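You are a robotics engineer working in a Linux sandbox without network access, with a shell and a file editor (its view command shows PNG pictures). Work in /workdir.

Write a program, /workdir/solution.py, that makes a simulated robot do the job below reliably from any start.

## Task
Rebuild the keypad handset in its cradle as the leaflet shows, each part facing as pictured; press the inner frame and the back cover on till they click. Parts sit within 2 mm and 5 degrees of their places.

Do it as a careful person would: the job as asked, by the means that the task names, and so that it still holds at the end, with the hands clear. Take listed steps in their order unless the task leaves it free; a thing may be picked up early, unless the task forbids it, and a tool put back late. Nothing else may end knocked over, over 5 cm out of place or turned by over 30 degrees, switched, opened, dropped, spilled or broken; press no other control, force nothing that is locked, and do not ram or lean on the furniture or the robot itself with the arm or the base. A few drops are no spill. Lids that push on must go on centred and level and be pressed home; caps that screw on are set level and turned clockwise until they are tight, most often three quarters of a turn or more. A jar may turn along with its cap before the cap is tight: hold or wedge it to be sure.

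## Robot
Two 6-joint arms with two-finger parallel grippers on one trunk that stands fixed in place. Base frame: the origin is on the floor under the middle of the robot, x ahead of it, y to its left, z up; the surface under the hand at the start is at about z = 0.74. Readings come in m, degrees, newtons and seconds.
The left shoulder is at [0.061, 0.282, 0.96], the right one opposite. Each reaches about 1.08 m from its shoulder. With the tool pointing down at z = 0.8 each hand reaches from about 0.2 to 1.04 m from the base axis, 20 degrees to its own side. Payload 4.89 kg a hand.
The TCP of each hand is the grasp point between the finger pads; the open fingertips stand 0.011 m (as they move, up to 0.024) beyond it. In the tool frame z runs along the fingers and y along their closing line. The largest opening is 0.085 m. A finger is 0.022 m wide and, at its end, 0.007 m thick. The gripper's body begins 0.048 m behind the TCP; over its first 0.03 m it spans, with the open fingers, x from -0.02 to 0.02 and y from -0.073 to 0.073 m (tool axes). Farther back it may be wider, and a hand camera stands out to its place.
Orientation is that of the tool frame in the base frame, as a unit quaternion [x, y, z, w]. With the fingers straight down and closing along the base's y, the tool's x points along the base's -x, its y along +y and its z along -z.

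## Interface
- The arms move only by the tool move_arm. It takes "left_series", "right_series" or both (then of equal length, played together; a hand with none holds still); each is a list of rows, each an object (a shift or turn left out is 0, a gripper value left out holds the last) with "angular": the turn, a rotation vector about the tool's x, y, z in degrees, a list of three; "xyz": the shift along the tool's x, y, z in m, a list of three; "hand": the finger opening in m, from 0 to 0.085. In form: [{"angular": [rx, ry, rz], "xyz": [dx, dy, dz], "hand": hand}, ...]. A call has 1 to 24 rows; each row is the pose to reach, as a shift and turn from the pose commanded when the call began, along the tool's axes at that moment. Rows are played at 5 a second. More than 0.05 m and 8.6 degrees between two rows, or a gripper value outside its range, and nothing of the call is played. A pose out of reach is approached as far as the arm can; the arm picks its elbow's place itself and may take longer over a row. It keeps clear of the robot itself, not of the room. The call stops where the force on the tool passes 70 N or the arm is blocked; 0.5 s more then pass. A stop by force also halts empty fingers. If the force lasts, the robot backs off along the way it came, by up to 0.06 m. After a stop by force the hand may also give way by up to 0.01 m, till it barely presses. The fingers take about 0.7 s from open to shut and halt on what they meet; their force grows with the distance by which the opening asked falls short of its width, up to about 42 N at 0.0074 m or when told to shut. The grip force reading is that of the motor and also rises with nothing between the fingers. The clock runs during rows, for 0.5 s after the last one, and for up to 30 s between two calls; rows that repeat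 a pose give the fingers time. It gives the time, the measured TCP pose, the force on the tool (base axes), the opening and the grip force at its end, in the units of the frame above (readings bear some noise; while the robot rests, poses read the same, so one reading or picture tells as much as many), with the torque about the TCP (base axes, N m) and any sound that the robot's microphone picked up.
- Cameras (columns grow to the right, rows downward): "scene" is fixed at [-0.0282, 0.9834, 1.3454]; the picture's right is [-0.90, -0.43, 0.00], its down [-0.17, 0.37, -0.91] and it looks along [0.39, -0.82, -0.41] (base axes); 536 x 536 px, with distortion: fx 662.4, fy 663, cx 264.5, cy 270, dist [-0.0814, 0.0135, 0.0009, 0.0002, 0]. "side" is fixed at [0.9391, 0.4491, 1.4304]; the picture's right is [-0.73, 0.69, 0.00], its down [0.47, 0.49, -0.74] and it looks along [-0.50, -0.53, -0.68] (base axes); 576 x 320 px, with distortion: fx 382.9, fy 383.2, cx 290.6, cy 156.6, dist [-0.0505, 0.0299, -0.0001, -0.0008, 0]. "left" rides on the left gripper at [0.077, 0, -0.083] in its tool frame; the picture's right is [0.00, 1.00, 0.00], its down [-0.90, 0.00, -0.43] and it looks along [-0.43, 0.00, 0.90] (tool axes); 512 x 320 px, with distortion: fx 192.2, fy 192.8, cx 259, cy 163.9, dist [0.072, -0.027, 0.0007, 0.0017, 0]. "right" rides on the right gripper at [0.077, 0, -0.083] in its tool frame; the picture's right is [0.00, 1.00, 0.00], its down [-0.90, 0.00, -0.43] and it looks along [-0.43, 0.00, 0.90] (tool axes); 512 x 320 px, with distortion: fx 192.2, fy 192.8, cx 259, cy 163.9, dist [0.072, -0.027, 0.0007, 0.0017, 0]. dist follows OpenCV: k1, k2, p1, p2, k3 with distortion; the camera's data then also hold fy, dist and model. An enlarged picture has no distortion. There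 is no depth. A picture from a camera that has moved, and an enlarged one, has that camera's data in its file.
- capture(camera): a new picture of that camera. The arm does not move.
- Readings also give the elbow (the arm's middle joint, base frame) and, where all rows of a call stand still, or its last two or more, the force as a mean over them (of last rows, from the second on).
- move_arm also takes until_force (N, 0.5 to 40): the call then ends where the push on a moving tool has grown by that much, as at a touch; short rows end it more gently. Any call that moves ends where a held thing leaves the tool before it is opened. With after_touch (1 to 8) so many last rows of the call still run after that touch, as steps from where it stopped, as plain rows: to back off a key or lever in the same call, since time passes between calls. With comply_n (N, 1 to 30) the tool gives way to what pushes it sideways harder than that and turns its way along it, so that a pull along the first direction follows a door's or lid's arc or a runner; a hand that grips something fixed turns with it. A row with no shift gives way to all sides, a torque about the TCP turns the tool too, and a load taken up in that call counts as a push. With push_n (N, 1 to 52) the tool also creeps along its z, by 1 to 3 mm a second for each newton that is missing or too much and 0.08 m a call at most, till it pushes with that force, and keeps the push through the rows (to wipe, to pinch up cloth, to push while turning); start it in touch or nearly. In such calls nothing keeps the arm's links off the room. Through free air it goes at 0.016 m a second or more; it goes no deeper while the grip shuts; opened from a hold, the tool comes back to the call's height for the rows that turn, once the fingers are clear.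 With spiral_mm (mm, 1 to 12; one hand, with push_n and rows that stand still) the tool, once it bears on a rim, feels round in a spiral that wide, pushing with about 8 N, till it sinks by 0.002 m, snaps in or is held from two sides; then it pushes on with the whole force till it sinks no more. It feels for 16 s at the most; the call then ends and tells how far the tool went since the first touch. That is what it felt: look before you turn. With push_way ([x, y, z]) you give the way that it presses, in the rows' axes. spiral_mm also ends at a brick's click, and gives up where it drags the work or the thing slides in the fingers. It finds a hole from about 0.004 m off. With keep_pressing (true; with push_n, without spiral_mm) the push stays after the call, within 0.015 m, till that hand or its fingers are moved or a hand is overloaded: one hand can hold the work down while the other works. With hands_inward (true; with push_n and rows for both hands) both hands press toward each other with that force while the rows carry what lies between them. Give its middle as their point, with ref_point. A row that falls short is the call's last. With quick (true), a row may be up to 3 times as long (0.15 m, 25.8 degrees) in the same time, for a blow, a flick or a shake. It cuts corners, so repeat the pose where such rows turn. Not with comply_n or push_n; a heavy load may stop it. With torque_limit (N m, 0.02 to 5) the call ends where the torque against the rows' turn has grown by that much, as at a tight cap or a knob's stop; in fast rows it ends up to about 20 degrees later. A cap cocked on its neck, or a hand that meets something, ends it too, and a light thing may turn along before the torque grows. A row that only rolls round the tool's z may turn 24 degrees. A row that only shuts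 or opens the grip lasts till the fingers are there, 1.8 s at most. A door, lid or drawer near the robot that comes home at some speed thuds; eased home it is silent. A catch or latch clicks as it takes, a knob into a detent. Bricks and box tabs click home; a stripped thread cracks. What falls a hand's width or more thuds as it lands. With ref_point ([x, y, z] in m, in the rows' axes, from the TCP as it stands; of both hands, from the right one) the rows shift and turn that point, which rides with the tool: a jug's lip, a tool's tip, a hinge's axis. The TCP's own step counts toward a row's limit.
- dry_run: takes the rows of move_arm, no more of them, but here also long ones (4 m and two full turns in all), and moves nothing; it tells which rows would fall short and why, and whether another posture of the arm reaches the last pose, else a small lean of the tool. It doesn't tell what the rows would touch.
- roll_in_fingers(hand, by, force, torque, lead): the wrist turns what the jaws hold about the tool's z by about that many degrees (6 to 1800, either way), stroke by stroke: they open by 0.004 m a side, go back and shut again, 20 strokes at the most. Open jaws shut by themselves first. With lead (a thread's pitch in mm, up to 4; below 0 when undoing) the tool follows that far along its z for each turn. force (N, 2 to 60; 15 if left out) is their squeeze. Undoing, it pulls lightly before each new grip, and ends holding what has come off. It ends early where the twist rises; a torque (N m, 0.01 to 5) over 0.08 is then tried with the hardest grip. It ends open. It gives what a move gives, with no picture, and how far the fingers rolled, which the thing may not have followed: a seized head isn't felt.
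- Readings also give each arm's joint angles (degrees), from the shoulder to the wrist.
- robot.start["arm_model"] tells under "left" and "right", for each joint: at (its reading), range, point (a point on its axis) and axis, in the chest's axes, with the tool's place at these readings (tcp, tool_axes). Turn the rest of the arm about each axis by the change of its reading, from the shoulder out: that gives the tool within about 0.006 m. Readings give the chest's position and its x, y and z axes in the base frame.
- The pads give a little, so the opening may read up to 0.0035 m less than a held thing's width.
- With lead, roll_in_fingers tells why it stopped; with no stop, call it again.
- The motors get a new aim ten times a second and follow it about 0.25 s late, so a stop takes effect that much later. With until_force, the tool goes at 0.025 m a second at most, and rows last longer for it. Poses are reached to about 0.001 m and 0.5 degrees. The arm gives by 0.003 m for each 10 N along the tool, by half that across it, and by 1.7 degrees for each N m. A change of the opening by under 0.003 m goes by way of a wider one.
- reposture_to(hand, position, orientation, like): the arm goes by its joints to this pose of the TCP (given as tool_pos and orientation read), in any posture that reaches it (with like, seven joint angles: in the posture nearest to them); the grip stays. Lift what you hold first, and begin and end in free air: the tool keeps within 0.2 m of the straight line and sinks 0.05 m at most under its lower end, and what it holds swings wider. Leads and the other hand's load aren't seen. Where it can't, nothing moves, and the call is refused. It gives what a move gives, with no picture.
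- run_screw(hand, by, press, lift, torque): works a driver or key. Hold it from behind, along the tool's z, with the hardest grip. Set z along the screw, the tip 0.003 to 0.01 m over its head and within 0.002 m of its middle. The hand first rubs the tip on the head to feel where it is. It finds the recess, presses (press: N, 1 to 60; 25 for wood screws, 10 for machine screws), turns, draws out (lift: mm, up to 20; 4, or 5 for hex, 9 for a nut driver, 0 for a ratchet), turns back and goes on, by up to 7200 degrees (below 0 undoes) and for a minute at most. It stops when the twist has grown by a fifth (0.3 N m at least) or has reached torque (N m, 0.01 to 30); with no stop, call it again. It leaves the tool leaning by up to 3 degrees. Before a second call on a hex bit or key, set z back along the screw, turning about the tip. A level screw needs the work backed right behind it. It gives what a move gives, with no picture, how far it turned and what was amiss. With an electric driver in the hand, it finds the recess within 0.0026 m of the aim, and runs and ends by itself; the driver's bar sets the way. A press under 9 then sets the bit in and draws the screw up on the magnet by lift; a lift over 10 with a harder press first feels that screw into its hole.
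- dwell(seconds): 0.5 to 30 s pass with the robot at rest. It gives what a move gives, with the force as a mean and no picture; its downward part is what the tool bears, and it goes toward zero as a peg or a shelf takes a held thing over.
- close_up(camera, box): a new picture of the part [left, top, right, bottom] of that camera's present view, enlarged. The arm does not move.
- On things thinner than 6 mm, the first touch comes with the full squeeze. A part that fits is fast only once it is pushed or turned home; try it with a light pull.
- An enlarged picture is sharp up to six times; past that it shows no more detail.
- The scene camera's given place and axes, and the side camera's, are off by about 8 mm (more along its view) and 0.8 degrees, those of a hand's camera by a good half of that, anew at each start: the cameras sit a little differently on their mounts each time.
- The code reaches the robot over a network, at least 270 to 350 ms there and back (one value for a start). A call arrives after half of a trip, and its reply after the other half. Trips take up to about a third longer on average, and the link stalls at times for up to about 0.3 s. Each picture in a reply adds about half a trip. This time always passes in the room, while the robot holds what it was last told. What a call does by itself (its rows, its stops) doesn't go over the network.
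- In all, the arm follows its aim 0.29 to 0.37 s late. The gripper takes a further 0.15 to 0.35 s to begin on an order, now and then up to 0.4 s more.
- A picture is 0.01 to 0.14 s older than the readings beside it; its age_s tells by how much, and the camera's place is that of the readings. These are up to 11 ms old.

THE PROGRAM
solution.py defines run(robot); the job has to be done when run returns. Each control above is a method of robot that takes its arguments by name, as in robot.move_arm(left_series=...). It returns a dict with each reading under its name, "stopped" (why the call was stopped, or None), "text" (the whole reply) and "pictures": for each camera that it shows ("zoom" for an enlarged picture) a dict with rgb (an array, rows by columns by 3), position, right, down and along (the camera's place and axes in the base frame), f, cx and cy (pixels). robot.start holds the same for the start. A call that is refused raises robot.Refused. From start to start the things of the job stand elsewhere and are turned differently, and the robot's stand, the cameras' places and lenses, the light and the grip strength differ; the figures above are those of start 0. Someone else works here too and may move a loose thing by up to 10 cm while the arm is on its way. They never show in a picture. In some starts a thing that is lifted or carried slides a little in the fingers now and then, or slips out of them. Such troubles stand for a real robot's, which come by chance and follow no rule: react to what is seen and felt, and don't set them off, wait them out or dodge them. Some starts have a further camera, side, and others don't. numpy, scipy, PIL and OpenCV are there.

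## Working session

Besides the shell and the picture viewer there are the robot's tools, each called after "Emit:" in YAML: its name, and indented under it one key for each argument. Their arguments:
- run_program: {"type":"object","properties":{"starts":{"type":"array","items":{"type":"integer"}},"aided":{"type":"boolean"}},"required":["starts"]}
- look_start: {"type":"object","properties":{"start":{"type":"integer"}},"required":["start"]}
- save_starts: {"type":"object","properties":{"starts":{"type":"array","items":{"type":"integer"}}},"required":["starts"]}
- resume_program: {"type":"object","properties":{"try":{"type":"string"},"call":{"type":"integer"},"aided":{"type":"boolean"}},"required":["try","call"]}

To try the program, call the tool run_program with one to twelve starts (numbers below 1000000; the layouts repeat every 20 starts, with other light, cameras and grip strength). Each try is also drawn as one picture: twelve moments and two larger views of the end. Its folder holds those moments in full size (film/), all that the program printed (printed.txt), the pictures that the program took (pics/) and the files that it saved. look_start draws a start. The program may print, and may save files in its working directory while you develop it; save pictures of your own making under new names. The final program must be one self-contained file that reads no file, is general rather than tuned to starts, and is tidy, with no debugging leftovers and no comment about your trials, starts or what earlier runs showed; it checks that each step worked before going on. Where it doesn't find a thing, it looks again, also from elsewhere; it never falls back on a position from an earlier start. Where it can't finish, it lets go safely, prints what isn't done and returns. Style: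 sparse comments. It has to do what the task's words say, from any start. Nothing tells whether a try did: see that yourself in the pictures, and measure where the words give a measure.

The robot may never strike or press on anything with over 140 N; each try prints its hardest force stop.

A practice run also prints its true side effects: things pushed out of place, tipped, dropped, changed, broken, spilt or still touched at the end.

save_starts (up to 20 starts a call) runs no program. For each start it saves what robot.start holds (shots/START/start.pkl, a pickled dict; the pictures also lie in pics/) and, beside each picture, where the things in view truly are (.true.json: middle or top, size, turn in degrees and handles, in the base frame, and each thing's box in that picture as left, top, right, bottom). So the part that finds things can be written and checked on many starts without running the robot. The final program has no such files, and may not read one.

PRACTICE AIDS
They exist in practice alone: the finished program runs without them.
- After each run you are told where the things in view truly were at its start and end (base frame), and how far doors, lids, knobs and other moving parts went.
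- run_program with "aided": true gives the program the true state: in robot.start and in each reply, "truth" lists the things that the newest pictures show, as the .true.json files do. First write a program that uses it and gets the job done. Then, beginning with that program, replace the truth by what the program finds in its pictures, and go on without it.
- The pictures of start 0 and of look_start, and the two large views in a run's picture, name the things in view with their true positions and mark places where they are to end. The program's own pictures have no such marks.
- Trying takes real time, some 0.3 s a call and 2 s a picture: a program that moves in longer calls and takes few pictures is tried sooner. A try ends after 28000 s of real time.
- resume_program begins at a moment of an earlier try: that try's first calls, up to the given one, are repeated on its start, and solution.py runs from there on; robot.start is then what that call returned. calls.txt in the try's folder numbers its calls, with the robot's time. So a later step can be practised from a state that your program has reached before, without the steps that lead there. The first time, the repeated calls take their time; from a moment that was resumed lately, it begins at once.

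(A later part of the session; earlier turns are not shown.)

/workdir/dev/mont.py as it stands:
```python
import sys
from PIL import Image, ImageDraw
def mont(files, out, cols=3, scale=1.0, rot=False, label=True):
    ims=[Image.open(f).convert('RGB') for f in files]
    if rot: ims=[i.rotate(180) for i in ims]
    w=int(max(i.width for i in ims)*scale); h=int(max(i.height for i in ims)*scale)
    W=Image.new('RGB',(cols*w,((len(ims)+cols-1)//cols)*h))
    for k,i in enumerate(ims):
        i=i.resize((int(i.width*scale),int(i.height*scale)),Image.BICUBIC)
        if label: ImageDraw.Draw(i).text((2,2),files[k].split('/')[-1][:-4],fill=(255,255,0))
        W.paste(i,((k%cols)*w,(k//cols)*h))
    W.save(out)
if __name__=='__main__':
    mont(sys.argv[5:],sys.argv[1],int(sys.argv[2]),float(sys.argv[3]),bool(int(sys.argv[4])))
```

```bash
cd /workdir; cat dev/arm.py; cat dev/job.py; cat dev/debug.py
```

```text
# ---------------------------------------------------------------- the arms
# A hand's frame lies at its TCP, with z up and x ahead when the fingers point down and close along y.

FLIP = np.diag([-1.0, 1.0, -1.0])
CAMERA_MOUNT = Pose((-76.85, 0, 82.7), pose(ry=-25.47).R @ np.array([[0, 1, 0], [1, 0, 0], [0, 0, -1]]))


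class Trouble(Exception):
    pass


def reach(opening):
    """How far the fingertips stand beyond the TCP."""
    return np.sqrt(57.0 ** 2 - ((opening - 12.3) / 2) ** 2) - 32.9


def given_eye(picture):
    axes = np.array([picture['right'], picture['down'], picture['along']]).T
    return Pose(1000 * np.array(picture['position']), Rotation.from_matrix(axes).as_matrix())


class Arm:
    def __init__(self, robot, side):
        self.robot, self.side = robot, side
        self.sign = 1 if side == 'left' else -1
        self.lens = robot.start['pictures'][side]
        self.mount = CAMERA_MOUNT
        self.offsets = []
        self.clicks = 0
        self.base = 1000 * np.array(robot.start['arm_model'][side]['point'][0][:2])
        self.read(robot.start)

    def read(self, reply):
        turn = Rotation.from_quat(reply[self.side + '_orientation']).as_matrix()
        self.at = Pose(1000 * np.array(reply[self.side + '_tool_pos']), turn @ FLIP)
        self.opening = 1000 * reply[self.side + '_opening']
        self.force = np.array(reply[self.side + '_wrist_force'])
        self.stopped = reply['stopped']
        self.clicks += 'click' in reply['text'].lower()

    def play(self, steps, opening=None, **options):
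        rows = [{'xyz': (FLIP @ s[:3] / 1000).tolist(), 'angular': (FLIP @ s[3:]).tolist()} for s in steps]
        if opening is not None:
            for row in rows:
                row['hand'] = float(np.clip(opening, 0, 85)) / 1000
        self.read(self.robot.move_arm(**{self.side + '_series': rows}, **options))

    def heading(self, p):
        x, y = p[:2] - self.base
        return np.degrees(np.arctan2(y, x) + self.sign * np.arcsin(min(1.0, 127 / np.hypot(x, y))))

    def wrist(self, place):
        return wrap(place.yaw - self.heading(place.p))

    def go(self, goal, opening=None, step=35.0, rest=2, **options):
        """Straight to goal, turning the way that the wrist allows. False if the arm was stopped."""
        while True:
            spin = self.wrist(goal) - self.wrist(self.at) + self.heading(goal.p) - self.heading(self.at.p)
            legs = int(max(abs(spin) / 150, norm(goal.p - self.at.p) / step / 20)) + 1
            end = goal
            if legs > 1:
                end = Pose(self.at.p + (goal.p - self.at.p) / legs, pose(rz=spin / legs).R @ self.at.R)
            change = self.at.inv() * end
            change = np.r_[change.p, change.turn]
            count = min(24 - rest, int(max(norm(change[:3]) / step, norm(change[3:]) / 8)) + 1)
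            self.play([change * min(i / count, 1) for i in range(1, count + rest + 1)], opening, **options)
            if self.stopped or legs == 1:
                return not self.stopped

    def travel(self, goal, floor, opening=None):
        """To goal, by a way that keeps the TCP above floor."""
        if norm((goal.p - self.at.p)[:2]) > 6 or abs(wrap(goal.yaw - self.at.yaw)) > 10:
            if self.at.p[2] < floor - 2:
                self.go(Pose((*self.at.p[:2], floor), self.at.R), rest=0)
            if goal.p[2] < floor - 2:
                self.go(Pose((*goal.p[:2], floor), goal.R), opening, rest=0)
        if not self.go(goal, opening) or norm(goal.p - self.at.p) > 10:
            raise Trouble(f'the {self.side} arm did not reach its pose')

    def settle(self, goal, within=(0.3, 0.3, 0.3), tries=8):
        """Small compliant steps, until the reading is within the given distances of goal."""
        asked, rests = np.zeros(3), []
        for _ in range(tries):
            change = self.at.inv() * goal
            if (np.abs(change.p) <= within).all() and norm(change.turn) < 0.2:
                return True
            rests.append(self.at.p - asked)
            shift = goal.p - np.mean(rests, 0) - asked
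            asked = asked + shift
            move = np.r_[self.at.R.T @ shift, change.turn * (norm(change.turn) > 0.12)]
            count = int(max(norm(shift) / 4, norm(change.turn) / 4)) + 1
            steps = [move * i / count for i in range(1, count + 1)]
            self.play([move + (0, 0, 1, 0, 0, 0)] * (norm(shift) < 1) + steps, comply_n=8, until_force=6)
            if self.stopped:
                return False
        return True

    def push(self, force, rows=10):
        self.play([np.zeros(6)] * rows, push_n=force)

    def touch(self, force=2.0, deepest=-np.inf):
        """Creeps down until the hand bears on something."""
        for _ in range(12):
            before = self.at.p[2]
            self.push(force, 5)
            if (self.force[2] > force / 2 and before - self.at.p[2] < 0.4) or self.at.p[2] < deepest:
                break

    def grip(self, opening):
        self.play([np.zeros(6)] * 3, opening)

    def look(self, points=None, margin=8):
        """A picture from this hand, enlarged on the given points."""
        if points is None:
            picture = self.robot.capture(camera=self.side)['pictures'][self.side]
        else:
            uv = View(self.lens, self.at * self.mount).project(points)
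            size = np.array(self.lens['rgb'].shape[1::-1])
            low, high = np.clip(uv.min(0) - margin, 0, size), np.clip(uv.max(0) + margin, 0, size)
            half = size / 2 * np.clip(((high - low) / size).max(), 1 / 6, 0.95)
            middle = np.clip((low + high) / 2, half, size - half)
            area = [int(round(v)) for v in (*(middle - half), *(middle + half))]
            picture = self.robot.close_up(camera=self.side, box=area)['pictures']['zoom']
        hand = given_eye(picture) * CAMERA_MOUNT.inv()
        self.offsets.append(self.at.p - hand.p)
        hand.p = hand.p + np.median(self.offsets, 0)
        if norm(hand.p - self.at.p) < 0.6:
            hand.p = (hand.p + self.at.p) / 2
        self.at = hand
        view = View(picture, hand * self.mount)
        view.hand = hand
        return view

    def look_at(self, part, place, margin=8):
        corners = box(0, 0, *part.size[:2])
        return self.look(place(np.c_[corners, np.full(8, part.face)]), margin)


# ---------------------------------------------------------------- the job

TABLE = 740.0
MAT_TOP, STAND_TOP = -14.0, -7.0


class Step:
    """Where a part goes on its carrier, and how it is held on the way."""

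    def __init__(self, part, side, carrier, seat, tip, rim, across=False, along=0.0, stop=0.0):
        self.part, self.side, self.carrier, self.seat = part, side, carrier, seat
        self.tip, self.rim, self.along, self.stop = tip, rim, along, stop
        self.turn = 90 if across else 0
        self.width = part.size[0 if across else 1]


STEPS = [
    Step(EARPIECE, 'left', SHELL, pose(48.5, 0, 2), tip=1.0, rim=1.6, across=True, stop=1.1),
    Step(DISPLAY, 'left', SHELL, pose(19.6, 0, 2), tip=0.6, rim=1.6),
    Step(KEYPAD, 'left', SHELL, pose(-25.9, 0, 2), tip=0.6, rim=1.6),
    Step(BOARD, 'left', SHELL, pose(0, 0, 5.3), tip=-1.2, rim=4.2),
    Step(MOTOR, 'left', BOARD, pose(33.25, 0, 1.2), tip=1.2, rim=1.5, stop=0.3),
    Step(CAMERA, 'left', BOARD, pose(47.7, 0, 1.2), tip=1.9, rim=1.5, along=2.5),
    Step(FRAME, 'right', BOARD, pose(0, 0, 1.2), tip=-0.8, rim=7.0),
    Step(SIM, 'right', FRAME, pose(-4.35, 0, 1), tip=-0.6, rim=1.0, stop=1.6),
    Step(SPEAKER, 'right', FRAME, pose(-43, 0, 1), tip=1.5, rim=1.5, stop=4.0),
    Step(BATTERY, 'right', FRAME, pose(-4.3, 0, 2), tip=1.5, rim=4.5),
    Step(COVER, 'right', FRAME, pose(0, 0, -4.5), tip=5.0, rim=12.5),
]


def level(place):
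    return pose(*place.p, rz=place.yaw)


class Job:
    def __init__(self, robot):
        self.robot = robot
        self.arms = {side: Arm(robot, side) for side in ('left', 'right')}
        self.places = {}

    def mat_middle(self):
        x, y = np.meshgrid(np.arange(200, 900, 10.0), np.arange(-600, 600, 10.0), indexing='ij')
        grid = np.stack([x, y, np.full_like(x, TABLE + 8)], -1)
        votes = np.zeros(x.shape)
        for picture in self.robot.start['pictures'].values():
            colours, inside = View(picture, given_eye(picture)).sample(grid)
            tone = tones(colours)
            votes += inside & (tone[..., 1] < -0.2) & (tone[..., 2] < -0.05)
        green = cv2.morphologyEx((votes > 0).astype(np.uint8), cv2.MORPH_CLOSE, np.ones((9, 9)))
        green = cv2.morphologyEx(green, cv2.MORPH_OPEN, np.ones((7, 7)))
        count, labels, stats, _ = cv2.connectedComponentsWithStats(green)
        if count < 2:
            return None
        return grid[labels == 1 + stats[1:, 4].argmax()].mean(0)

    def park(self, arm):
        goal = pose(470, self.middle[1] + arm.sign * 380, TABLE + 280)
        arm.travel(goal, TABLE + 150)

    def survey(self, arm, x, y, half=(130, 170)):
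        arm.travel(pose(x + 10, y, TABLE + 220), TABLE + 150, opening=85)
        corners = box(x, y, 2 * half[0], 2 * half[1])
        return arm.look(np.c_[corners, np.full(8, TABLE + 15)], 0)

    def calibrate(self, arm, guess):
        """Finds the camera's true mount from views of the front shell and a touch of its floor."""
        views = []
        for x, y, z, yaw in ((55, 0, 75, 0), (-10, 0, 50, 0), (30, 45 * arm.sign, 60, 0), (0, -60 * arm.sign, 55, -90 * arm.sign),
                             (0, 5 * arm.sign, 45, -90 * arm.sign), (0, 30 * arm.sign, 55, 80 * arm.sign)):
            arm.travel(guess * pose(x, y, z, rz=yaw), guess.p[2] + 45)
            views.append(arm.look(guess(np.c_[box(-3, 0, 88, 36), np.full(8, 2)]), 10))
            if len(views) == 1:
                guess = match(SHELL, views[0], guess.moved(z=2), (25, 25), np.arange(-8, 9, 2), scale=2)[0][1]
                guess = level(fit(SHELL, guess, views, FLAT)[0])
        own = []
        for view in views:
            place = match(SHELL, view, guess.moved(z=2), (20, 20), np.arange(-3, 4, 1.5), scale=2)[0][1]
            place = fit(SHELL, place, [view], FLAT, 3.0)[0]
            own.append(fit(SHELL, place, [view], FREE)[0])
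        x = np.zeros(10)
        edges = [find_edges(SHELL, place, view, 0.5) for place, view in zip(own, views)]

        def errors(x, floor=None):
            mount, shell = CAMERA_MOUNT * pose(*x[:6]), guess * pose(*x[6:9], rz=x[9])
            off = np.concatenate([misfit(v, e, shell, v.hand * mount) for v, e in zip(views, edges)])
            return np.r_[off, x[:6] / 50, 100 * (mount.p[2] - CAMERA_MOUNT.p[2] if floor is None else shell.p[2] + 2 - floor)]

        x = least_squares(errors, x).x
        shell = guess * pose(*x[6:9], rz=x[9])
        note('calib', x, shell.p, np.std(errors(x)), [len(e[0]) for e in edges])
        arm.travel(shell * pose(19.5, 0, 2 + reach(0) + 20), shell.p[2] + 45, opening=0)
        if arm.go(shell * pose(19.5, 0, 2 + reach(0) - 20), step=2.1, rest=0, until_force=2, comply_n=8):
            raise Trouble('the front shell was not felt where it was seen')
        arm.touch(3)
        floor = arm.at.p[2] - reach(0)
        arm.go(arm.at.moved(z=20), rest=0)
        x = least_squares(errors, x, args=(floor,)).x
        arm.mount = CAMERA_MOUNT * pose(*x[:6])
        self.places[SHELL] = guess * pose(*x[6:9], rz=x[9])
        note('calib', x, self.places[SHELL].p, np.std(errors(x)), floor, np.median(arm.offsets, 0), np.std(arm.offsets, 0))

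    def inspect(self, arm, part, guess, yaw=0.0):
        hand = pose(*guess.p[:2], max(guess.p[2] + 45 + 0.35 * part.radius, self.cruise), rz=yaw) * pose(45, 0, 0)
        arm.travel(hand, self.cruise, opening=70)
        view = arm.look_at(part, guess, 14)
        plane = level(guess).moved(z=part.face)
        likeness, place = match(part, view, plane, (12, 12), np.arange(-12, 13, 3))[0]
        place, score = fit(part, place, [view], FLAT if part.radius > 25 else LEVEL)
        note('inspect', part.name, likeness, place.p, place.turn, score)
        return place, view

    def pick(self, arm, step, place, first):
        part = step.part
        turn = min(step.turn + np.array([0, -180]), key=lambda t: abs(wrap(place.yaw + t + 10 * arm.sign)))
        hold = pose(step.along, 0, step.tip + reach(step.width), rz=turn)
        arm.travel((place * hold).moved(z=part.size[2] + 8), self.cruise, opening=step.width + 8)
        view = arm.look_at(part, place)
        free, score = fit(part, place, [first, view], FREE if part.radius > 20 else FLAT)
        note('before', part.name, free.p, free.turn, score)
        if part is COVER:
            place = free
        else:
            place = level(Pose((*free.p[:2], self.places[SHELL].p[2] + STAND_TOP + 0.25), free.R))
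            place, score = fit(part, place, [first, view])
        if part.period == 0:
            place = pose(*place.p)
        note('before', part.name, place.p, place.turn, score)
        ok = arm.settle(place * hold, (0.6, 0.6, 0.2))
        arm.grip(step.width - 3.5)
        held = arm.at.inv() * place
        note('gripped', ok, arm.opening, (held * hold).p, (held * hold).turn)
        arm.go(Pose((*arm.at.p[:2], self.cruise), arm.at.R), step=10)
        return self.in_hand(arm, step, Pose(held.p * (1, 0, 1), hold.inv().R))

    def in_hand(self, arm, step, held):
        view = arm.look_at(step.part, arm.at * held)
        place, score = fit(step.part, view.hand * held, [view])
        free, score2 = fit(step.part, place, [view], FREE)
        new = view.hand.inv() * place
        note('in hand', (held.inv() * new).p, (held.inv() * new).turn, score, 'free', (place.inv() * free).p, (place.inv() * free).turn, score2, arm.opening)
        return view.hand.inv() * free if step.part.radius > 50 else new

    def put(self, arm, step, held):
        part = step.part
        seat = self.places[step.carrier] * step.seat
        top = max(step.rim, step.stop)
        arm.travel((seat * held.inv()).moved(z=top + 8), self.cruise)
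        held = self.in_hand(arm, step, held)
        goal = seat * held.inv()
        ok = arm.settle(goal.moved(z=top + 1.5), (0.25, 0.25, 0.7))
        note('hover', ok, arm.at.p - goal.p)
        arm.touch(2.5)
        note('down', arm.at.p - goal.p, arm.force, arm.clicks)
        arm.look_at(part, seat)
        arm.grip(step.width + 3)
        arm.settle(arm.at.moved(z=12), tries=1)
        arm.look_at(part, seat)
        place, _ = self.inspect(arm, part, seat)
        note('RESULT', part.name, (seat.inv() * place).p, (seat.inv() * place).turn)
        self.places[part] = level(Pose((*place.p[:2], seat.p[2]), place.R))

    def press(self, arm, step, spot, height):
        place = self.places[step.part]
        arm.travel(place * pose(spot, 0, height + reach(0) + 12), self.cruise, opening=0)
        arm.settle(place * pose(spot, 0, height + reach(0) + 3), (0.5, 0.5, 1))
        arm.touch(3)
        for force in (3, 6, 10, 15, 20, 25, 30, 40):
            before = arm.clicks
            arm.push(force, 8)
            note('press', force, arm.force, arm.at.p[2] - reach(0) - height - place.p[2], arm.clicks)
            if arm.clicks > before:
                break
        arm.go(arm.at.moved(z=15), step=5)
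        self.inspect(arm, step.part, place)

    def run(self):
        left, right = self.arms['left'], self.arms['right']
        self.middle = self.mat_middle()
        note('middle', self.middle)
        self.park(right)
        view = self.survey(left, *self.middle[:2], (110, 150))
        likeness, shell = match(SHELL, view, pose(*self.middle[:2], TABLE + 24), (100, 140))[0]
        note('shell', likeness, shell.p, shell.yaw)
        self.calibrate(left, shell)
        self.park(left)
        self.calibrate(right, self.places[SHELL])
        self.park(right)
        shell = self.places[SHELL]
        self.cruise = shell.p[2] + 52
        side = None
        for step in STEPS:
            arm = self.arms[step.side]
            if side != step.side:
                if side:
                    self.park(self.arms[side])
                side = step.side
                centre = shell((0, arm.sign * 210, 0))
                overview = self.survey(arm, *centre[:2], (140, 210))
            found = match(step.part, overview, pose(*centre[:2], shell.p[2] + STAND_TOP + step.part.face), (120, 170), count=3)
            note('----', step.part.name, [(round(a, 2), b.p, round(b.yaw)) for a, b in found])
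            guess = found[0][1]
            if step.part.period < 360:
                guess = pose(*guess.p, rz=wrap(guess.yaw, step.part.period or 0.01))
            place, view = self.inspect(arm, step.part, guess)
            held = self.pick(arm, step, place, view)
            self.put(arm, step, held)
            if step.part is FRAME:
                self.press(arm, step, -4.35, 1.0)
            if step.part is COVER:
                self.press(arm, step, 0, 14.0)
        self.park(right)


def run(robot):
    Job(robot).run()


import pickle as _pickle, traceback as _tb
np.set_printoptions(precision=2, suppress=True, linewidth=250)
_LOG = open('log.txt', 'w')
_N = [0, 0.0]
_VIEWS = []

def _fmt(a):
    if isinstance(a, (float, np.floating)): return f'{a:.2f}'
    if isinstance(a, Pose): return f'<{a.p} {a.turn}>'
    if isinstance(a, (list, tuple)): return '(' + ' '.join(_fmt(b) for b in a) + ')'
    return str(a)

def note(*a):
    print(f'[{_N[0]} v{len(_VIEWS) - 1} {_N[1]:.0f}s]', *[_fmt(b) for b in a], file=_LOG, flush=True)

class _Spy:
    def __init__(self, robot):
        self._r, self.start, self.Refused = robot, robot.start, robot.Refused
        self._f = open('trace.txt', 'w')
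    def __getattr__(self, name):
        def call(**kw):
            rep = getattr(self._r, name)(**kw)
            _N[0] += 1
            _N[1] = rep.get('time') or _N[1]
            if name == 'move_arm':
                side = 'left' if 'left_series' in kw else 'right'
                rows = kw[side + '_series']
                extra = [l for l in rep['text'].splitlines() if not l.startswith(('time', 'left_', 'right_', 'chest', 'left joints', 'right joints'))]
                print(_N[0], _N[1], side, len(rows), np.array(rows[-1]['xyz']) * 1000, np.array(rows[-1]['angular']), rows[-1].get('hand'), {k: v for k, v in kw.items() if 'series' not in k}, '->', np.array(rep[side + '_tool_pos']) * 1000, rep[side + '_wrist_force'], rep[side + '_opening'], rep[side + '_finger_force'], extra, file=self._f, flush=True)
                if extra and not (len(extra) == 1 and 'changed by as much' in extra[0]): note('   >>', extra)
            else:
                print(_N[0], name, kw, file=self._f, flush=True)
            return rep
        return call

_look = Arm.look
def _look2(self, *a, **k):
    v = _look(self, *a, **k)
    cv2.imwrite(f'v{len(_VIEWS):03d}.png', v.rgb[::-1, ::-1, ::-1].astype(np.uint8))
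    _VIEWS.append(dict(f=v.f, centre=v.centre, dist=v.dist, eye=(v.eye.p, v.eye.R), hand=(v.hand.p, v.hand.R), side=self.side, opening=self.opening, offset=self.offsets[-1]))
    _pickle.dump(_VIEWS, open('views.pkl', 'wb'))
    return v
Arm.look = _look2

_run = run
def run(robot):
    try:
        _run(_Spy(robot))
    except Exception:
        note(_tb.format_exc())
        raise
```

```bash
cd /workdir/runs/010_start1; ls | head -30; cut -c1-260 log.txt | head -120
```

```text
calls.txt
film.png
log.txt
printed.txt
solution.py
trace.txt
v000.png
v001.png
v002.png
v003.png
v004.png
v005.png
v006.png
v007.png
v008.png
v009.png
v010.png
v011.png
v012.png
v013.png
v014.png
v015.png
v016.png
v017.png
v018.png
v019.png
v020.png
v021.png
v022.png
v023.png
[0 v-1 0s] middle [410.94  45.68 748.  ]
[3 v0 5s] shell 0.76 [414.27  49.02 762.  ] 0.00
[16 v6 30s] calib [-0.5  -1.99 -0.95  0.21 -0.1  -0.05 -2.8  -0.69  0.35  0.04] [412.79  49.66 750.23] 0.12 (760 760 760 760 760 760)
[20 v6 41s] calib [ -0.5    2.91 -11.47   0.18  -0.09  -0.06  -2.79  -0.68  11.95   0.04] [412.79  49.67 761.83] 17.18 763.83 [ 0.82 -1.11  0.58] [0.18 0.31 0.14]
[35 v12 70s] calib [ 5.06 -2.92 -1.39 -0.41  0.78  0.12 -2.08  7.24  0.11  0.23] [412.8   49.92 759.58] 0.05 (760 760 760 760 760 760)
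[39 v12 83s] calib [ 5.07 -1.99 -3.43 -0.42  0.78  0.12 -2.08  7.24  2.35  0.23] [412.8   49.92 761.83] 3.32 763.83 [-0.78 -0.05  0.04] [0.07 0.17 0.16]
[43 v13 91s] ---- earpiece ((0.75 [488.59 213.52 754.83] 0) (0.40 [362.59 293.12 754.83] 150) (0.33 [443.79 157.92 754.83] 0))
[45 v14 96s] inspect earpiece 0.92 [488.11 214.83 754.83] [-0.    0.    0.08] 1.00
[48 v15 102s] before earpiece [488.08 214.83 754.99] [0.   0.   0.08] 1.00
[48 v15 102s] before earpiece [488.07 214.85 755.08] [0.   0.   0.08] 1.00
[57 v15 116s] gripped True 1.50 [-0.25 -0.03 -1.56] [ 0.24 -0.08  0.4 ]
[59 v16 118s] in hand [-0.46  1.5  -0.  ] [ 0.    0.   -0.27] 0.22 free [ 0.19 -2.8  -6.64] [-4.4  -0.46  0.32] 0.31 4.10
[62 v17 123s] in hand [0. 0. 0.] [-0.  0.  0.] 0.00 free [0. 0. 0.] [0. 0. 0.] 0.00 4.10
[65 v17 128s] hover True [-0.17 -0.05  2.95]
[67 v17 132s] down [ 0.43  0.15 -0.85] [ 0.6 -0.5  3.6] 0
[74 v20 141s] inspect earpiece 0.35 [479.36  58.19 763.83] [-0.   -0.   -0.08] 0.29
[74 v20 141s] RESULT earpiece [18.07  8.2   0.  ] [-0.   -0.   -0.14]
[74 v20 141s] ---- display ((0.93 [463.51 143.85 754.83] 0) (0.29 [432.72 142.67 754.83] -177) (0.24 [364.03 140.3  754.83] 120))
[76 v21 145s] inspect display 0.94 [463.11 144.87 754.68] [-0.    0.    0.03] 1.00
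[79 v22 150s] before display [463.06 144.96 754.91] [-0.02  0.16  0.14] 1.00
[79 v22 150s] before display [462.99 144.99 755.08] [0.   0.   0.17] 0.99
[88 v22 164s] gripped True 36.00 [ 0.09 -0.11  0.54] [-0.11  0.34 -0.28]
[90 v23 166s] in hand [-0.3   0.13 -0.  ] [-0.    0.   -0.04] 0.83 free [ 0.06 -0.01 -0.11] [-0.32  0.13 -0.03] 0.83 36.00
[93 v24 170s] in hand [-0.02  0.01 -0.  ] [-0.  0.  0.] 0.88 free [-0.03 -0.01  0.01] [-0.2   0.35 -0.02] 0.88 36.00
[95 v24 174s] hover True [ 0.13 -0.1   2.65]
[97 v24 178s] down [0.13 0.   0.25] [-1.3  0.9  2.6] 0
[104 v27 186s] inspect display 0.83 [432.92  50.07 763.58] [-0.    0.    0.06] 0.91
[104 v27 186s] RESULT display [ 0.51  0.13 -0.25] [-0.  0.  0.]
[104 v27 186s] ---- keypad ((0.89 [363.03 143.1  754.83] 0) (0.36 [468.04 139.56 754.83] -127) (0.16 [410.23 292.96 754.83] -169))
[106 v28 190s] inspect keypad 0.85 [363.24 144.79 754.25] [-0.    0.    0.03] 1.00
[109 v29 195s] before keypad [362.89 144.95 755.5 ] [-0.48  0.59 -0.07] 0.94
[109 v29 195s] before keypad [363.08 144.89 755.08] [0.   0.   0.16] 0.93
[118 v29 209s] gripped True 34.50 [-0.3  -0.   -2.59] [-0.   -0.34 -0.3 ]
[120 v30 212s] in hand [-1.14  0.14  0.  ] [ 0.   -0.    0.13] 0.07 free [-3.85 -0.5   6.14] [-0.43  1.46 -0.4 ] 0.12 34.50
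[123 v31 215s] in hand [-0.21 -0.06  0.  ] [ 0.  -0.   0.3] 0.17 free [-3.63 -0.13  4.52] [-2.35  6.19  0.38] 0.19 34.50
[131 v31 228s] hover True [-0.21 -0.1   3.35]
[135 v31 236s] down [-0.01 -0.2  -2.65] [0.7 0.7 2.1] 0
[142 v34 244s] inspect keypad -0.09 [405.91  72.14 766.58] [ 0.   -0.   -0.64] 0.06
[142 v34 244s] RESULT keypad [19.03 22.23  2.75] [ 0.  -0.  -0.7]
[142 v34 244s] ---- main board ((0.87 [412.59 293.25 754.83] 0) (0.57 [365.92 136.59 754.83] 0) (0.55 [472.59 144.92 754.83] 96))
[144 v35 249s] inspect main board 0.86 [412.73 294.88 755.2 ] [-0.   -0.   -0.02] 0.99
[147 v36 253s] before main board [412.71 294.95 755.03] [-0.36 -0.42 -0.02] 0.99
[147 v36 253s] before main board [412.71 294.96 755.08] [ 0.   -0.   -0.04] 0.97
[156 v36 267s] gripped True 41.10 [-0.68  1.06 -1.97] [-0.11 -0.11 -0.38]
[157 v36 269s]    >> (stopped in row 3 (left hand): the held thing left the tool; the commanded pose is now the measured one)
[158 v37 269s] in hand [-0.98  0.35 -0.  ] [-0.    0.   -0.19] 0.19 free [ 1.76  0.97 -6.82] [-0.31 -0.53  0.18] 0.99 40.40
[162 v38 275s] in hand [ 1.28 -0.96 -0.  ] [-0.   -0.    0.83] 0.16 free [-0.4   0.03  3.7 ] [-0.25  3.64 -0.69] 0.26 40.40
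[170 v38 287s] hover True [-1.11  0.04  5.74]
[174 v38 295s] down [ 0.19  0.14 -4.76] [-0.8  0.9  2.9] 0
[181 v41 303s] inspect main board 0.02 [425.17  10.35 767.11] [ -0.    -0.   -10.13] 0.05
[181 v41 303s] RESULT main board [ 12.32 -39.58  -0.02] [ -0.    -0.   -10.18]
[181 v41 303s] ---- vibration motor ((0.91 [338.19 213.52 754.83] 0) (0.73 [378.59 130.32 754.83] 0) (0.13 [424.19 364.72 754.83] 0))
[183 v42 307s] inspect vibration motor 0.96 [337.89 214.99 754.83] [-0.  0. -0.] 1.00
[186 v43 311s] before vibration motor [337.82 214.97 755.42] [-0.  0. -0.] 1.00
[186 v43 311s] before vibration motor [337.96 214.98 755.08] [0. 0. 0.] 1.00
[188 v43 316s] gripped True 3.90 [-0.34 -0.12 -1.72] [0.   0.   0.11]
[189 v43 317s]    >> (stopped in row 3 (left hand): the held thing left the tool; the commanded pose is now the measured one)
[190 v44 317s] in hand [0. 0. 0.] [0. 0. 0.] 0.00 free [0. 0. 0.] [0. 0. 0.] 0.00 8.30
[194 v45 323s] in hand [ 0. -0. -0.] [-0.  0. -0.] 0.00 free [0. 0. 0.] [0. 0. 0.] 0.00 8.30
[202 v45 335s] hover True [-0.23  0.15  2.75]
[206 v45 343s] down [-0.03  0.15 -9.15] [ 0.  -0.2  1.6] 0
[213 v48 352s] inspect vibration motor 0.00 [475.53  16.8  768.33] [  0.     0.   -19.13] 0.00
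[213 v48 352s] RESULT vibration motor [15.2 15.2  0. ] [ 0.  0. -9.]
[213 v48 352s] ---- camera ((0.67 [399.79 281.52 754.83] 0) (0.66 [413.39 213.52 754.83] 0) (0.22 [486.59 217.52 754.83] 15))
[215 v49 357s] inspect camera 0.78 [399.68 283.87 754.83] [-0.    0.    0.28] 0.29
[218 v50 361s] before camera [401.67 284.14 749.96] [-0.    0.    0.49] 0.43
[218 v50 361s] before camera [400.71 283.9  755.08] [0.   0.   0.22] 0.23
[227 v50 376s] gripped True 6.70 [-0.49  0.21 -0.23] [ 0.23  0.23 -0.01]
[229 v51 378s] in hand [-0.49 -0.19  0.  ] [-0.   -0.   -3.17] 0.26 free [-7.28  0.11 13.26] [ 0.64 -4.8   4.1 ] 0.38 6.70
[232 v52 383s] in hand [ 0.2  -0.04 -0.  ] [0.   0.   0.14] 0.17 free [-5.11  0.01  9.03] [-3.81 -0.8   0.21] 0.28 6.70
[240 v52 395s] hover True [ 0.18 -0.18  3.36]
[244 v52 404s] down [-0.32  0.32 -8.44] [0.1 0.3 2.5] 0
[251 v55 412s] inspect camera 0.11 [464.5   18.41 768.33] [-0.    0.   -3.42] 0.18
[251 v55 412s] RESULT camera [-10.4   14.85  -0.  ] [-0.    0.    6.71]
[255 v56 421s] ---- inner frame ((0.69 [413.02 -45.08 754.83] 0) (0.44 [381.35 -43.41 754.83] 180) (0.34 [446.35 -45.08 754.83] 0))
[257 v57 426s] inspect inner frame 0.67 [412.99 -45.01 755.1 ] [-0.   -0.    0.05] 0.97
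[260 v58 430s] before inner frame [413.01 -45.03 755.2 ] [-0.02  0.06  0.06] 0.97
[260 v58 430s] before inner frame [413.07 -45.03 755.08] [-0.    0.    0.06] 0.97
[269 v58 445s] gripped True 46.60 [-0.03  0.37  0.23] [-0.23  0.11 -0.28]
[271 v59 447s] in hand [ 0.25 -0.02 -0.  ] [-0.    0.   -0.09] 0.79 free [ 0.13 -0.02 -0.2 ] [-0.73  0.05 -0.04] 0.82 46.60
[274 v60 451s] in hand [-0. -0.  0.] [-0.   -0.   -0.02] 0.85 free [-0.1   0.    0.15] [-0.02  0.04 -0.02] 0.85 46.60
[282 v60 463s] hover True [0.31 0.24 8.69]
[286 v60 471s] down [ 0.61  0.44 -0.81] [-0.3 -1.   3.1] 0
[293 v63 479s] inspect inner frame 0.33 [423.13   4.87 762.52] [ 0.    0.   -1.22] 0.16
[293 v63 479s] RESULT inner frame [-1.04 -5.76 -5.81] [0.   0.   8.91]
[307 v63 503s] press 3 [ 0.6 -0.3  2.6] -7.90 0
[308 v63 506s] press 6 [-0.5 -1.   5.3] -8.30 0
[309 v63 508s] press 10 [-1.7 -1.6  8.3] -8.60 0
[310 v63 511s] press 15 [-1.6 -4.4 15.7] -8.70 0
[311 v63 513s] press 20 [-3.3 -3.5 20.1] -9.00 0
[312 v63 516s] press 25 [-3.1 -6.6 25. ] -9.60 0
[313 v63 519s] press 30 [-2.3 -6.5 29.9] -9.90 0
[314 v63 521s] press 40 [-3.6 -8.4 39.2] -10.00 0
[318 v64 526s] inspect inner frame 0.39 [425.44   3.64 762.13] [ 0.   0.  -1.5] 0.22
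[318 v64 526s] ---- SIM card ((0.76 [ 427.6  -120.6   754.83] -3) (0.22 [ 323.73 -110.27  754.83] 82) (0.19 [ 323.13 -127.28  754.83] 151))
[320 v65 531s] inspect SIM card 0.83 [ 428.2  -119.7   754.83] [ 0.   -0.    0.05] 1.00
[323 v66 536s] before SIM card [ 428.01 -119.7   755.4 ] [ 0.   -0.   -0.08] 0.99
[323 v66 536s] before SIM card [ 428.14 -119.71  755.08] [ 0.   -0.   -0.03] 0.98
[332 v66 550s] gripped True 11.70 [0.14 0.19 0.17] [0.11 0.34 0.09]
[334 v67 552s] in hand [-0. -0.  0.] [0. 0. 0.] 0.00 free [0. 0. 0.] [0. 0. 0.] 0.00 11.70
[337 v68 556s] in hand [-0.53  0.16 -0.  ] [  0.     0.   -10.71] 0.10 free [ 2.7  -0.24 -4.28] [-1.23  3.17 -7.2 ] 0.12 11.70
[345 v68 569s] hover True [0.06 0.01 3.65]
[348 v68 575s] down [ 0.36  0.31 -2.35] [-0.8  0.1  3. ] 0
[355 v71 583s] inspect SIM card -0.75 [426.91   2.87 769.33] [-0.    0.   10.96] 0.16
[355 v71 583s] RESULT SIM card [ 8.17 -1.91 -0.  ] [-0.    0.   12.18]
[355 v71 583s] ---- loudspeaker ((0.65 [ 492.36 -120.41  754.83] 0) (0.35 [408.95 -46.66 754.83] 90) (0.34 [ 435.4  -120.41  754.83] 0))
[357 v72 587s] inspect loudspeaker 0.93 [ 493.32 -119.96  754.83] [-0.   -0.    0.05] 1.00
[360 v73 591s] before loudspeaker [ 493.12 -119.86  755.65] [0.   0.   0.18] 0.89
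[360 v73 591s] before loudspeaker [ 493.28 -119.92  755.08] [0.   0.   0.02] 0.77
[369 v73 605s]    >> (stopped in row 2 (right hand): the held thing left the tool; the commanded pose is now the measured one)
[369 v73 605s] gripped True 13.30 [-0.4  -0.02 -2.75] [-0.   -0.46  0.13]
[371 v74 607s] in hand [-0.  0.  0.] [0. 0. 0.] 0.00 free [-4.7   0.41  8.18] [-0.34 -1.46 -0.72] 0.09 16.50
[374 v75 612s] in hand [2.1  1.24 0.  ] [-0.   -0.    6.79] 0.11 free [ 2.19 -0.04 -2.27] [ 1.62  3.72 -3.95] 0.12 16.50
[382 v75 624s] hover True [-0.18  0.08  5.65]
[385 v75 630s] down [-0.18 -0.12 -1.05] [-0.5  1.   2.9] 0
[392 v78 638s] inspect loudspeaker 0.10 [363.49  17.87 769.33] [-0.   -0.   12.46] 0.20
[392 v78 638s] RESULT loudspeaker [-16.91  11.73  -0.  ] [-0.   -0.   13.68]
[392 v78 638s] ---- battery ((0.69 [ 343.49 -120.72  754.83] 0) (-0.02 [ 319.88 -119.41  754.83] 172) (-0.16 [ 367.1  -122.04  754.83] -4))
[394 v79 642s] inspect battery 0.88 [ 343.32 -119.97  755.16] [-0.    0.   -0.07] 1.00
[397 v80 646s] before battery [ 343.15 -119.84  755.84] [0.31 0.69 0.14] 0.86
```

```bash
cd /workdir/runs/010_start1; python3 ../../dev/mont.py /tmp/m.png 3 1 0 v014.png v015.png v016.png v028.png v029.png v030.png v021.png v022.png v023.png; echo
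```

```text
(no output)
```

View /tmp/m.png

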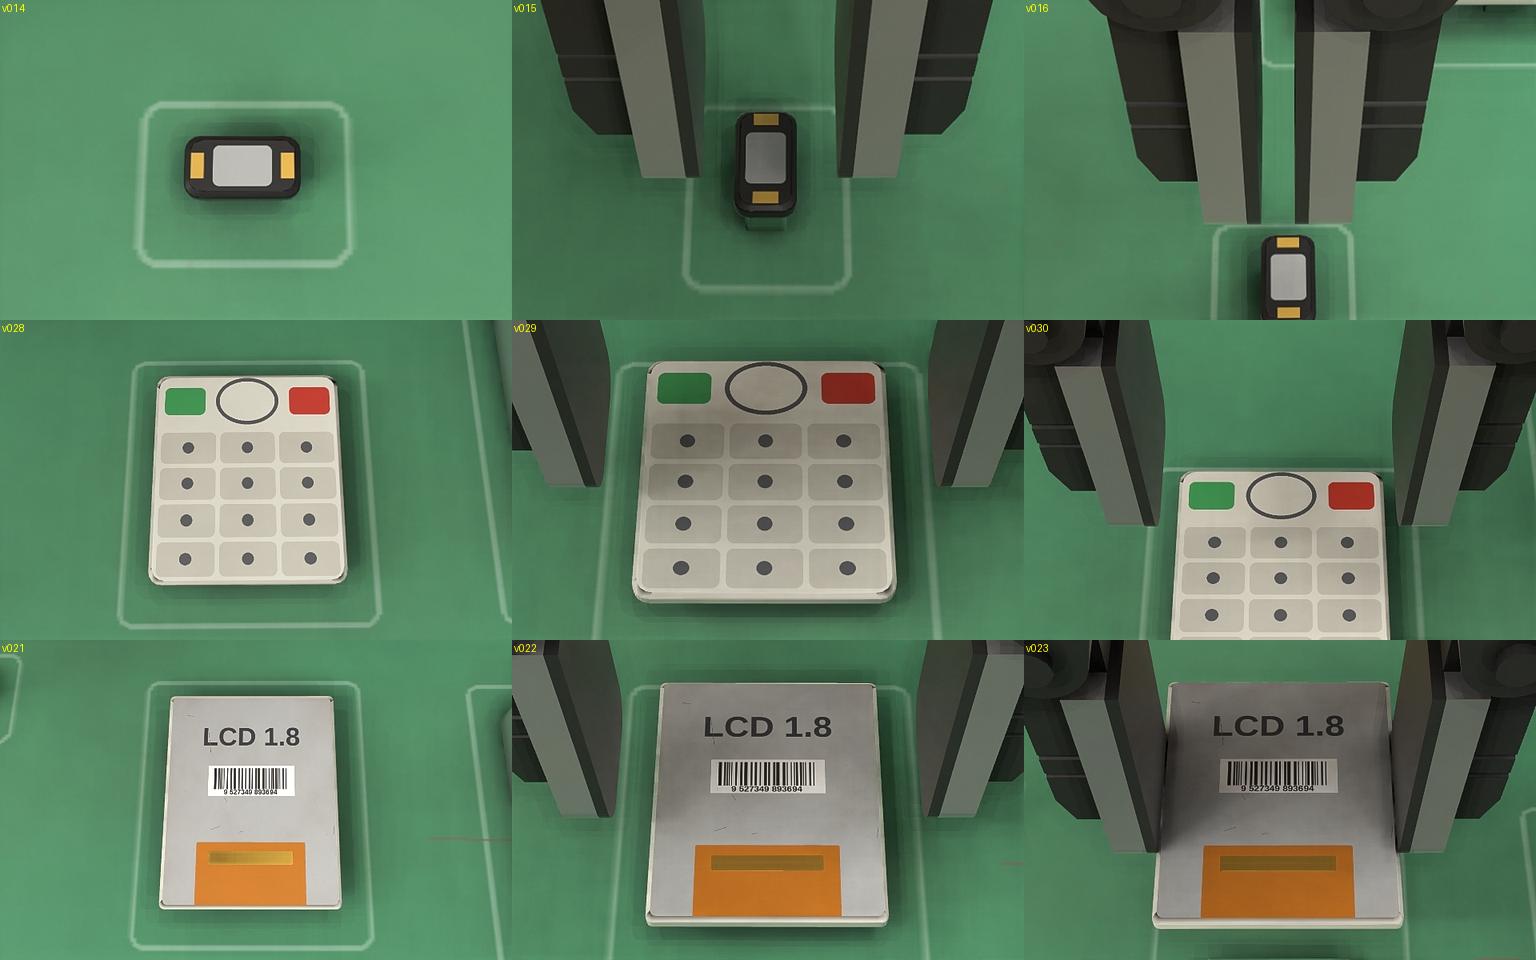

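```bash
cd /workdir/runs/010_start1; sed -n '46,59p;77,90p;107,120p;145,158p;184,190p' trace.txt | cut -c1-250
```

```text
46 100.2 left 12 [46.98  2.68 -0.85] [-0.15  0.05 89.91] 0.016 {} -> [487.5 215.8 814.7] [-0.1, 0.1, -0.8] 0.0159 0.0 []
47 101.8 left 3 [-1.    0.64 24.21] [-0.08 -0.08  0.08] 0.016 {} -> [487.6 213.6 790.8] [0.3, 0.4, 0.2] 0.0159 0.0 []
48 close_up {'camera': 'left', 'box': [218, 158, 303, 211]}
49 103.9 left 3 [ 1.18  0.62 10.74] [-0.06 -0.11  0.21] None {'comply_n': 8, 'until_force': 6} -> [488.7 214.7 780.1] [0.1, -0.5, 1.3] 0.0159 0.1 []
50 105.3 left 2 [ 0.07 -0.32 -0.02] [ 0.08  0.24 -0.24] None {'comply_n': 8, 'until_force': 6} -> [487.8 215.5 780.3] [0.3, 0.0, -0.2] 0.0159 0.0 []
51 106.8 left 2 [-0.22  0.09  0.05] [-0.16 -0.16  0.25] None {'comply_n': 8, 'until_force': 6} -> [487.9 215.6 780.4] [-0.7, 0.8, -0.6] 0.0159 0.0 []
52 108.2 left 2 [-0.19  0.04  0.07] [ 0.08  0.24 -0.24] None {'comply_n': 8, 'until_force': 6} -> [488.1 214.6 780.2] [-0.3, 0.5, 0.5] 0.0159 0.0 []
53 109.7 left 2 [ 0.05 -0.01  0.01] [-0.24 -0.24  0.25] None {'comply_n': 8, 'until_force': 6} -> [488.1 214.6 780.3] [-0.3, -0.4, -0.2] 0.0159 0.0 []
54 111.1 left 2 [ 0.04 -0.01  0.03] [ 0.08  0.24 -0.24] None {'comply_n': 8, 'until_force': 6} -> [488.  214.5 780.2] [0.0, 0.7, -0.6] 0.0159 0.0 []
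55 112.6 left 2 [0.05 0.01 0.01] [ 0.24 -0.41  0.09] None {'comply_n': 8, 'until_force': 6} -> [488.1 214.7 780.4] [-1.0, 0.6, 0.8] 0.0159 0.0 []
56 114.0 left 2 [ 0.02 -0.    0.03] [0.16 0.32 0.09] None {'comply_n': 8, 'until_force': 6} -> [488.1 214.5 780.4] [-0.3, -0.9, 0.2] 0.0159 0.1 []
57 116.2 left 3 [0. 0. 0.] [0. 0. 0.] 0.0045 {} -> [488.1 214.6 781.7] [-1.0, 0.3, 6.3] 0.0015 1.1 []
58 118.4 left 6 [  0.05  -0.14 -32.13] [0. 0. 0.] None {} -> [488.5 214.6 812.3] [-1.0, -0.1, 0.7] 0.0041 0.2 []
59 close_up {'camera': 'left', 'box': [217, 166, 303, 219]}
77 148.0 left 2 [46.73  1.68  2.23] [ 0.08 -0.    0.03] 0.044 {} -> [461.6 144.4 812.1] [-0.5, 0.3, -0.8] 0.0444 0.1 []
78 149.7 left 3 [-1.51  0.42 23.17] [ 0.11  0.   -0.03] 0.044 {} -> [462.1 144.9 788.8] [0.8, -0.4, 0.0] 0.0444 0.0 []
79 close_up {'camera': 'left', 'box': [208, 154, 313, 220]}
80 152.0 left 3 [-0.73  0.14 10.3 ] [-0.26  0.14 -0.11] None {'comply_n': 8, 'until_force': 6} -> [463.3 145.4 778.5] [-0.4, 0.2, -0.8] 0.0444 0.3 []
81 153.4 left 2 [ 0.16 -0.2  -0.02] [-0.34  0.11 -0.17] None {'comply_n': 8, 'until_force': 6} -> [462.3 145.1 778.6] [0.0, -0.2, -0.2] 0.0444 0.1 []
82 154.8 left 2 [-0.23 -0.04  0.02] [ 0.23 -0.23  0.28] None {'comply_n': 8, 'until_force': 6} -> [463.6 144.8 778.3] [0.0, -0.5, -0.5] 0.0444 0.1 []
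83 156.2 left 2 [ 0.15  0.05 -0.06] [ 0.23 -0.23 -0.17] None {'comply_n': 8, 'until_force': 6} -> [463.6 144.8 778.3] [-0.9, 0.2, 0.5] 0.0444 0.1 []
84 157.7 left 2 [ 0.12  0.04 -0.05] [-0.23  0.11 -0.17] None {'comply_n': 8, 'until_force': 6} -> [462.4 144.7 778.1] [-0.6, -0.1, -0.7] 0.0444 0.2 []
85 159.0 left 2 [-0.1   0.05 -0.07] [0.11 0.46 0.28] None {'comply_n': 8, 'until_force': 6} -> [462.3 144.7 778.1] [-0.1, -0.4, -0.1] 0.0444 0.1 []
86 160.5 left 2 [-0.1   0.04 -0.06] [ 0.23 -0.34 -0.17] None {'comply_n': 8, 'until_force': 6} -> [463.1 145.1 779. ] [0.3, 0.1, -0.5] 0.0444 0.1 []
87 161.8 left 2 [ 0.01 -0.01  0.06] [-0.23 -0.11 -0.17] None {'comply_n': 8, 'until_force': 6} -> [463.  145.2 778. ] [0.0, 0.9, 0.5] 0.0444 0.1 []
88 163.9 left 3 [0. 0. 0.] [0. 0. 0.] 0.0325 {} -> [462.9 145.1 778. ] [0.3, 0.6, 0.5] 0.036 12.6 []
89 166.1 left 6 [ -0.22   0.07 -35.83] [0. 0. 0.] None {} -> [462.8 145.  813.8] [0.0, -1.1, -0.4] 0.036 12.3 []
90 close_up {'camera': 'left', 'box': [205, 160, 315, 228]}
107 193.0 left 2 [42.17 -0.21  0.77] [-0.2  -0.3  -0.44] 0.046 {} -> [364.  145.2 812.7] [-0.6, 0.2, -0.3] 0.0464 0.0 []
108 194.6 left 3 [ 0.81 -0.46 24.41] [0.11 0.11 0.19] 0.046 {} -> [363.8 144.3 788.5] [-0.1, -0.1, 0.6] 0.0464 0.0 []
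109 close_up {'camera': 'left', 'box': [210, 153, 311, 217]}
110 197.0 left 3 [ 0.95  0.57 10.17] [0.11 0.07 0.07] None {'comply_n': 8, 'until_force': 6} -> [363.2 144.9 778.1] [0.5, -0.2, 0.0] 0.0464 0.1 []
111 198.4 left 2 [ 0.06 -0.   -0.11] [0.11 0.   0.07] None {'comply_n': 8, 'until_force': 6} -> [362.3 144.3 778.1] [0.4, 0.6, -0.7] 0.0464 0.1 []
112 199.8 left 2 [-0.26  0.2  -0.07] [0.11 0.11 0.07] None {'comply_n': 8, 'until_force': 6} -> [363.2 144.9 778.4] [0.8, -0.5, -0.1] 0.0464 0.1 []
113 201.4 left 2 [ 0.03 -0.    0.02] [-0.46 -0.   -0.39] None {'comply_n': 8, 'until_force': 6} -> [363.2 144.8 778.4] [-1.3, 0.0, 0.1] 0.0464 0.0 []
114 202.8 left 2 [0.02 0.02 0.02] [ 0.   -0.34  0.18] None {'comply_n': 8, 'until_force': 6} -> [363.2 144.9 778.5] [0.1, 0.0, 0.4] 0.0464 0.1 []
115 204.2 left 2 [ 0.02 -0.    0.03] [0.34 0.12 0.18] None {'comply_n': 8, 'until_force': 6} -> [363.2 145.  778.6] [0.0, -0.7, -0.1] 0.0464 0.0 []
116 205.6 left 2 [ 0.02 -0.02  0.04] [-0.34 -0.12 -0.28] None {'comply_n': 8, 'until_force': 6} -> [363.2 145.  778.8] [0.3, 0.2, 0.4] 0.0464 0.1 []
117 207.1 left 2 [ 0.01 -0.01  0.06] [-0.    0.34 -0.28] None {'comply_n': 8, 'until_force': 6} -> [363.2 144.9 778.8] [0.2, 0.6, -0.2] 0.0464 0.0 []
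118 209.2 left 3 [0. 0. 0.] [0. 0. 0.] 0.0345 {} -> [363.4 144.9 780.9] [-1.1, -0.6, 4.5] 0.0345 0.4 []
119 211.5 left 6 [  0.2    0.   -32.93] [0. 0. 0.] None {} -> [363.3 144.9 811.9] [-0.5, 0.4, -0.1] 0.0345 0.0 []
120 close_up {'camera': 'left', 'box': [208, 159, 312, 225]}
145 251.2 left 2 [43.58  1.29  5.62] [ 0.01 -0.08 -0.13] 0.052 {} -> [413.9 294.2 814.5] [0.1, 0.9, -0.6] 0.0526 0.0 []
146 252.7 left 3 [ 1.17  0.68 29.45] [ 0.   -0.    0.37] 0.052 {} -> [411.9 294.8 785.6] [0.3, 0.3, -0.2] 0.0526 0.1 []
147 close_up {'camera': 'left', 'box': [146, 109, 374, 251]}
148 255.1 left 3 [-0.78  0.04  9.84] [-0.01 -0.1  -0.1 ] None {'comply_n': 8, 'until_force': 6} -> [412.6 295.3 775.7] [0.0, 0.5, -0.3] 0.0526 0.0 []
149 256.5 left 2 [-0.06 -0.17 -0.02] [-0.   -0.11 -0.19] None {'comply_n': 8, 'until_force': 6} -> [412.7 295.1 776. ] [0.3, 0.8, 0.2] 0.0526 0.1 []
150 257.9 left 2 [-0.   -0.05  0.09] [-0.   -0.11 -0.19] None {'comply_n': 8, 'until_force': 6} -> [412.6 295.1 776.1] [-0.4, 0.1, -0.1] 0.0526 0.1 []
151 259.3 left 2 [-0.03 -0.04  0.09] [0.34 0.23 0.38] None {'comply_n': 8, 'until_force': 6} -> [412.6 295.3 776.2] [-0.4, -0.1, -0.2] 0.0526 0.0 []
152 260.8 left 2 [-0.02 -0.07  0.09] [-0.34  0.23 -0.19] None {'comply_n': 8, 'until_force': 6} -> [412.6 295.1 776.1] [-0.3, 0.1, -0.1] 0.0526 0.0 []
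153 262.1 left 2 [-0.02 -0.02  0.06] [-0.   -0.11 -0.19] None {'comply_n': 8, 'until_force': 6} -> [412.7 295.1 775.2] [-1.8, 0.3, 1.7] 0.0526 0.2 []
154 263.7 left 2 [-0.   -0.02 -0.08] [-0.   -0.11  0.38] None {'comply_n': 8, 'until_force': 6} -> [412.6 295.1 775.2] [0.2, 0.0, -0.3] 0.0526 0.0 []
155 265.2 left 2 [-0.01 -0.02 -0.07] [-0.   -0.11 -0.19] None {'comply_n': 8, 'until_force': 6} -> [413.  294.4 776.1] [0.8, -0.5, 0.9] 0.0526 0.0 []
156 267.3 left 3 [0. 0. 0.] [0. 0. 0.] 0.0405 {} -> [413.4 293.9 777.7] [0.2, -1.5, 4.1] 0.0411 2.9 []
157 268.7 left 6 [  0.07   0.07 -36.13] [0. 0. 0.] None {} -> [412.4 294.9 784.1] [-0.1, 0.6, -0.9] 0.0404 0.2 ['stopped in row 3 (left hand): the held thing left the tool; the commanded pose is now the measured one']
158 close_up {'camera': 'left', 'box': [142, 110, 379, 258]}
184 309.8 left 2 [43.3   2.45  1.27] [ 0.01 -0.08  0.36] 0.02 {} -> [337.9 215.9 812.5] [-0.1, -0.3, 1.3] 0.0205 0.0 []
185 311.4 left 3 [ 0.01 -0.91 21.17] [ 0.    0.   -0.11] 0.02 {} -> [337.6 215.4 792.2] [0.1, 0.0, -0.1] 0.0205 0.1 []
186 close_up {'camera': 'left', 'box': [217, 159, 302, 212]}
187 313.7 left 3 [-0.34 -0.45 11.97] [0. 0. 0.] None {'comply_n': 8, 'until_force': 6} -> [338.1 215.4 780.3] [-0.3, -0.1, 0.3] 0.0205 0.0 []
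188 316.0 left 3 [0. 0. 0.] [0. 0. 0.] 0.0085 {} -> [338.3 215.1 782.1] [-1.4, 0.0, 5.4] 0.0039 3.4 []
189 317.4 left 6 [  0.     0.   -31.73] [0. 0. 0.] None {} -> [338.3 215.1 787.9] [0.0, -0.3, -0.1] 0.0083 0.1 ['stopped in row 3 (left hand): the held thing left the tool; the commanded pose is now the measured one']
190 close_up {'camera': 'left', 'box': [217, 166, 303, 219]}
```

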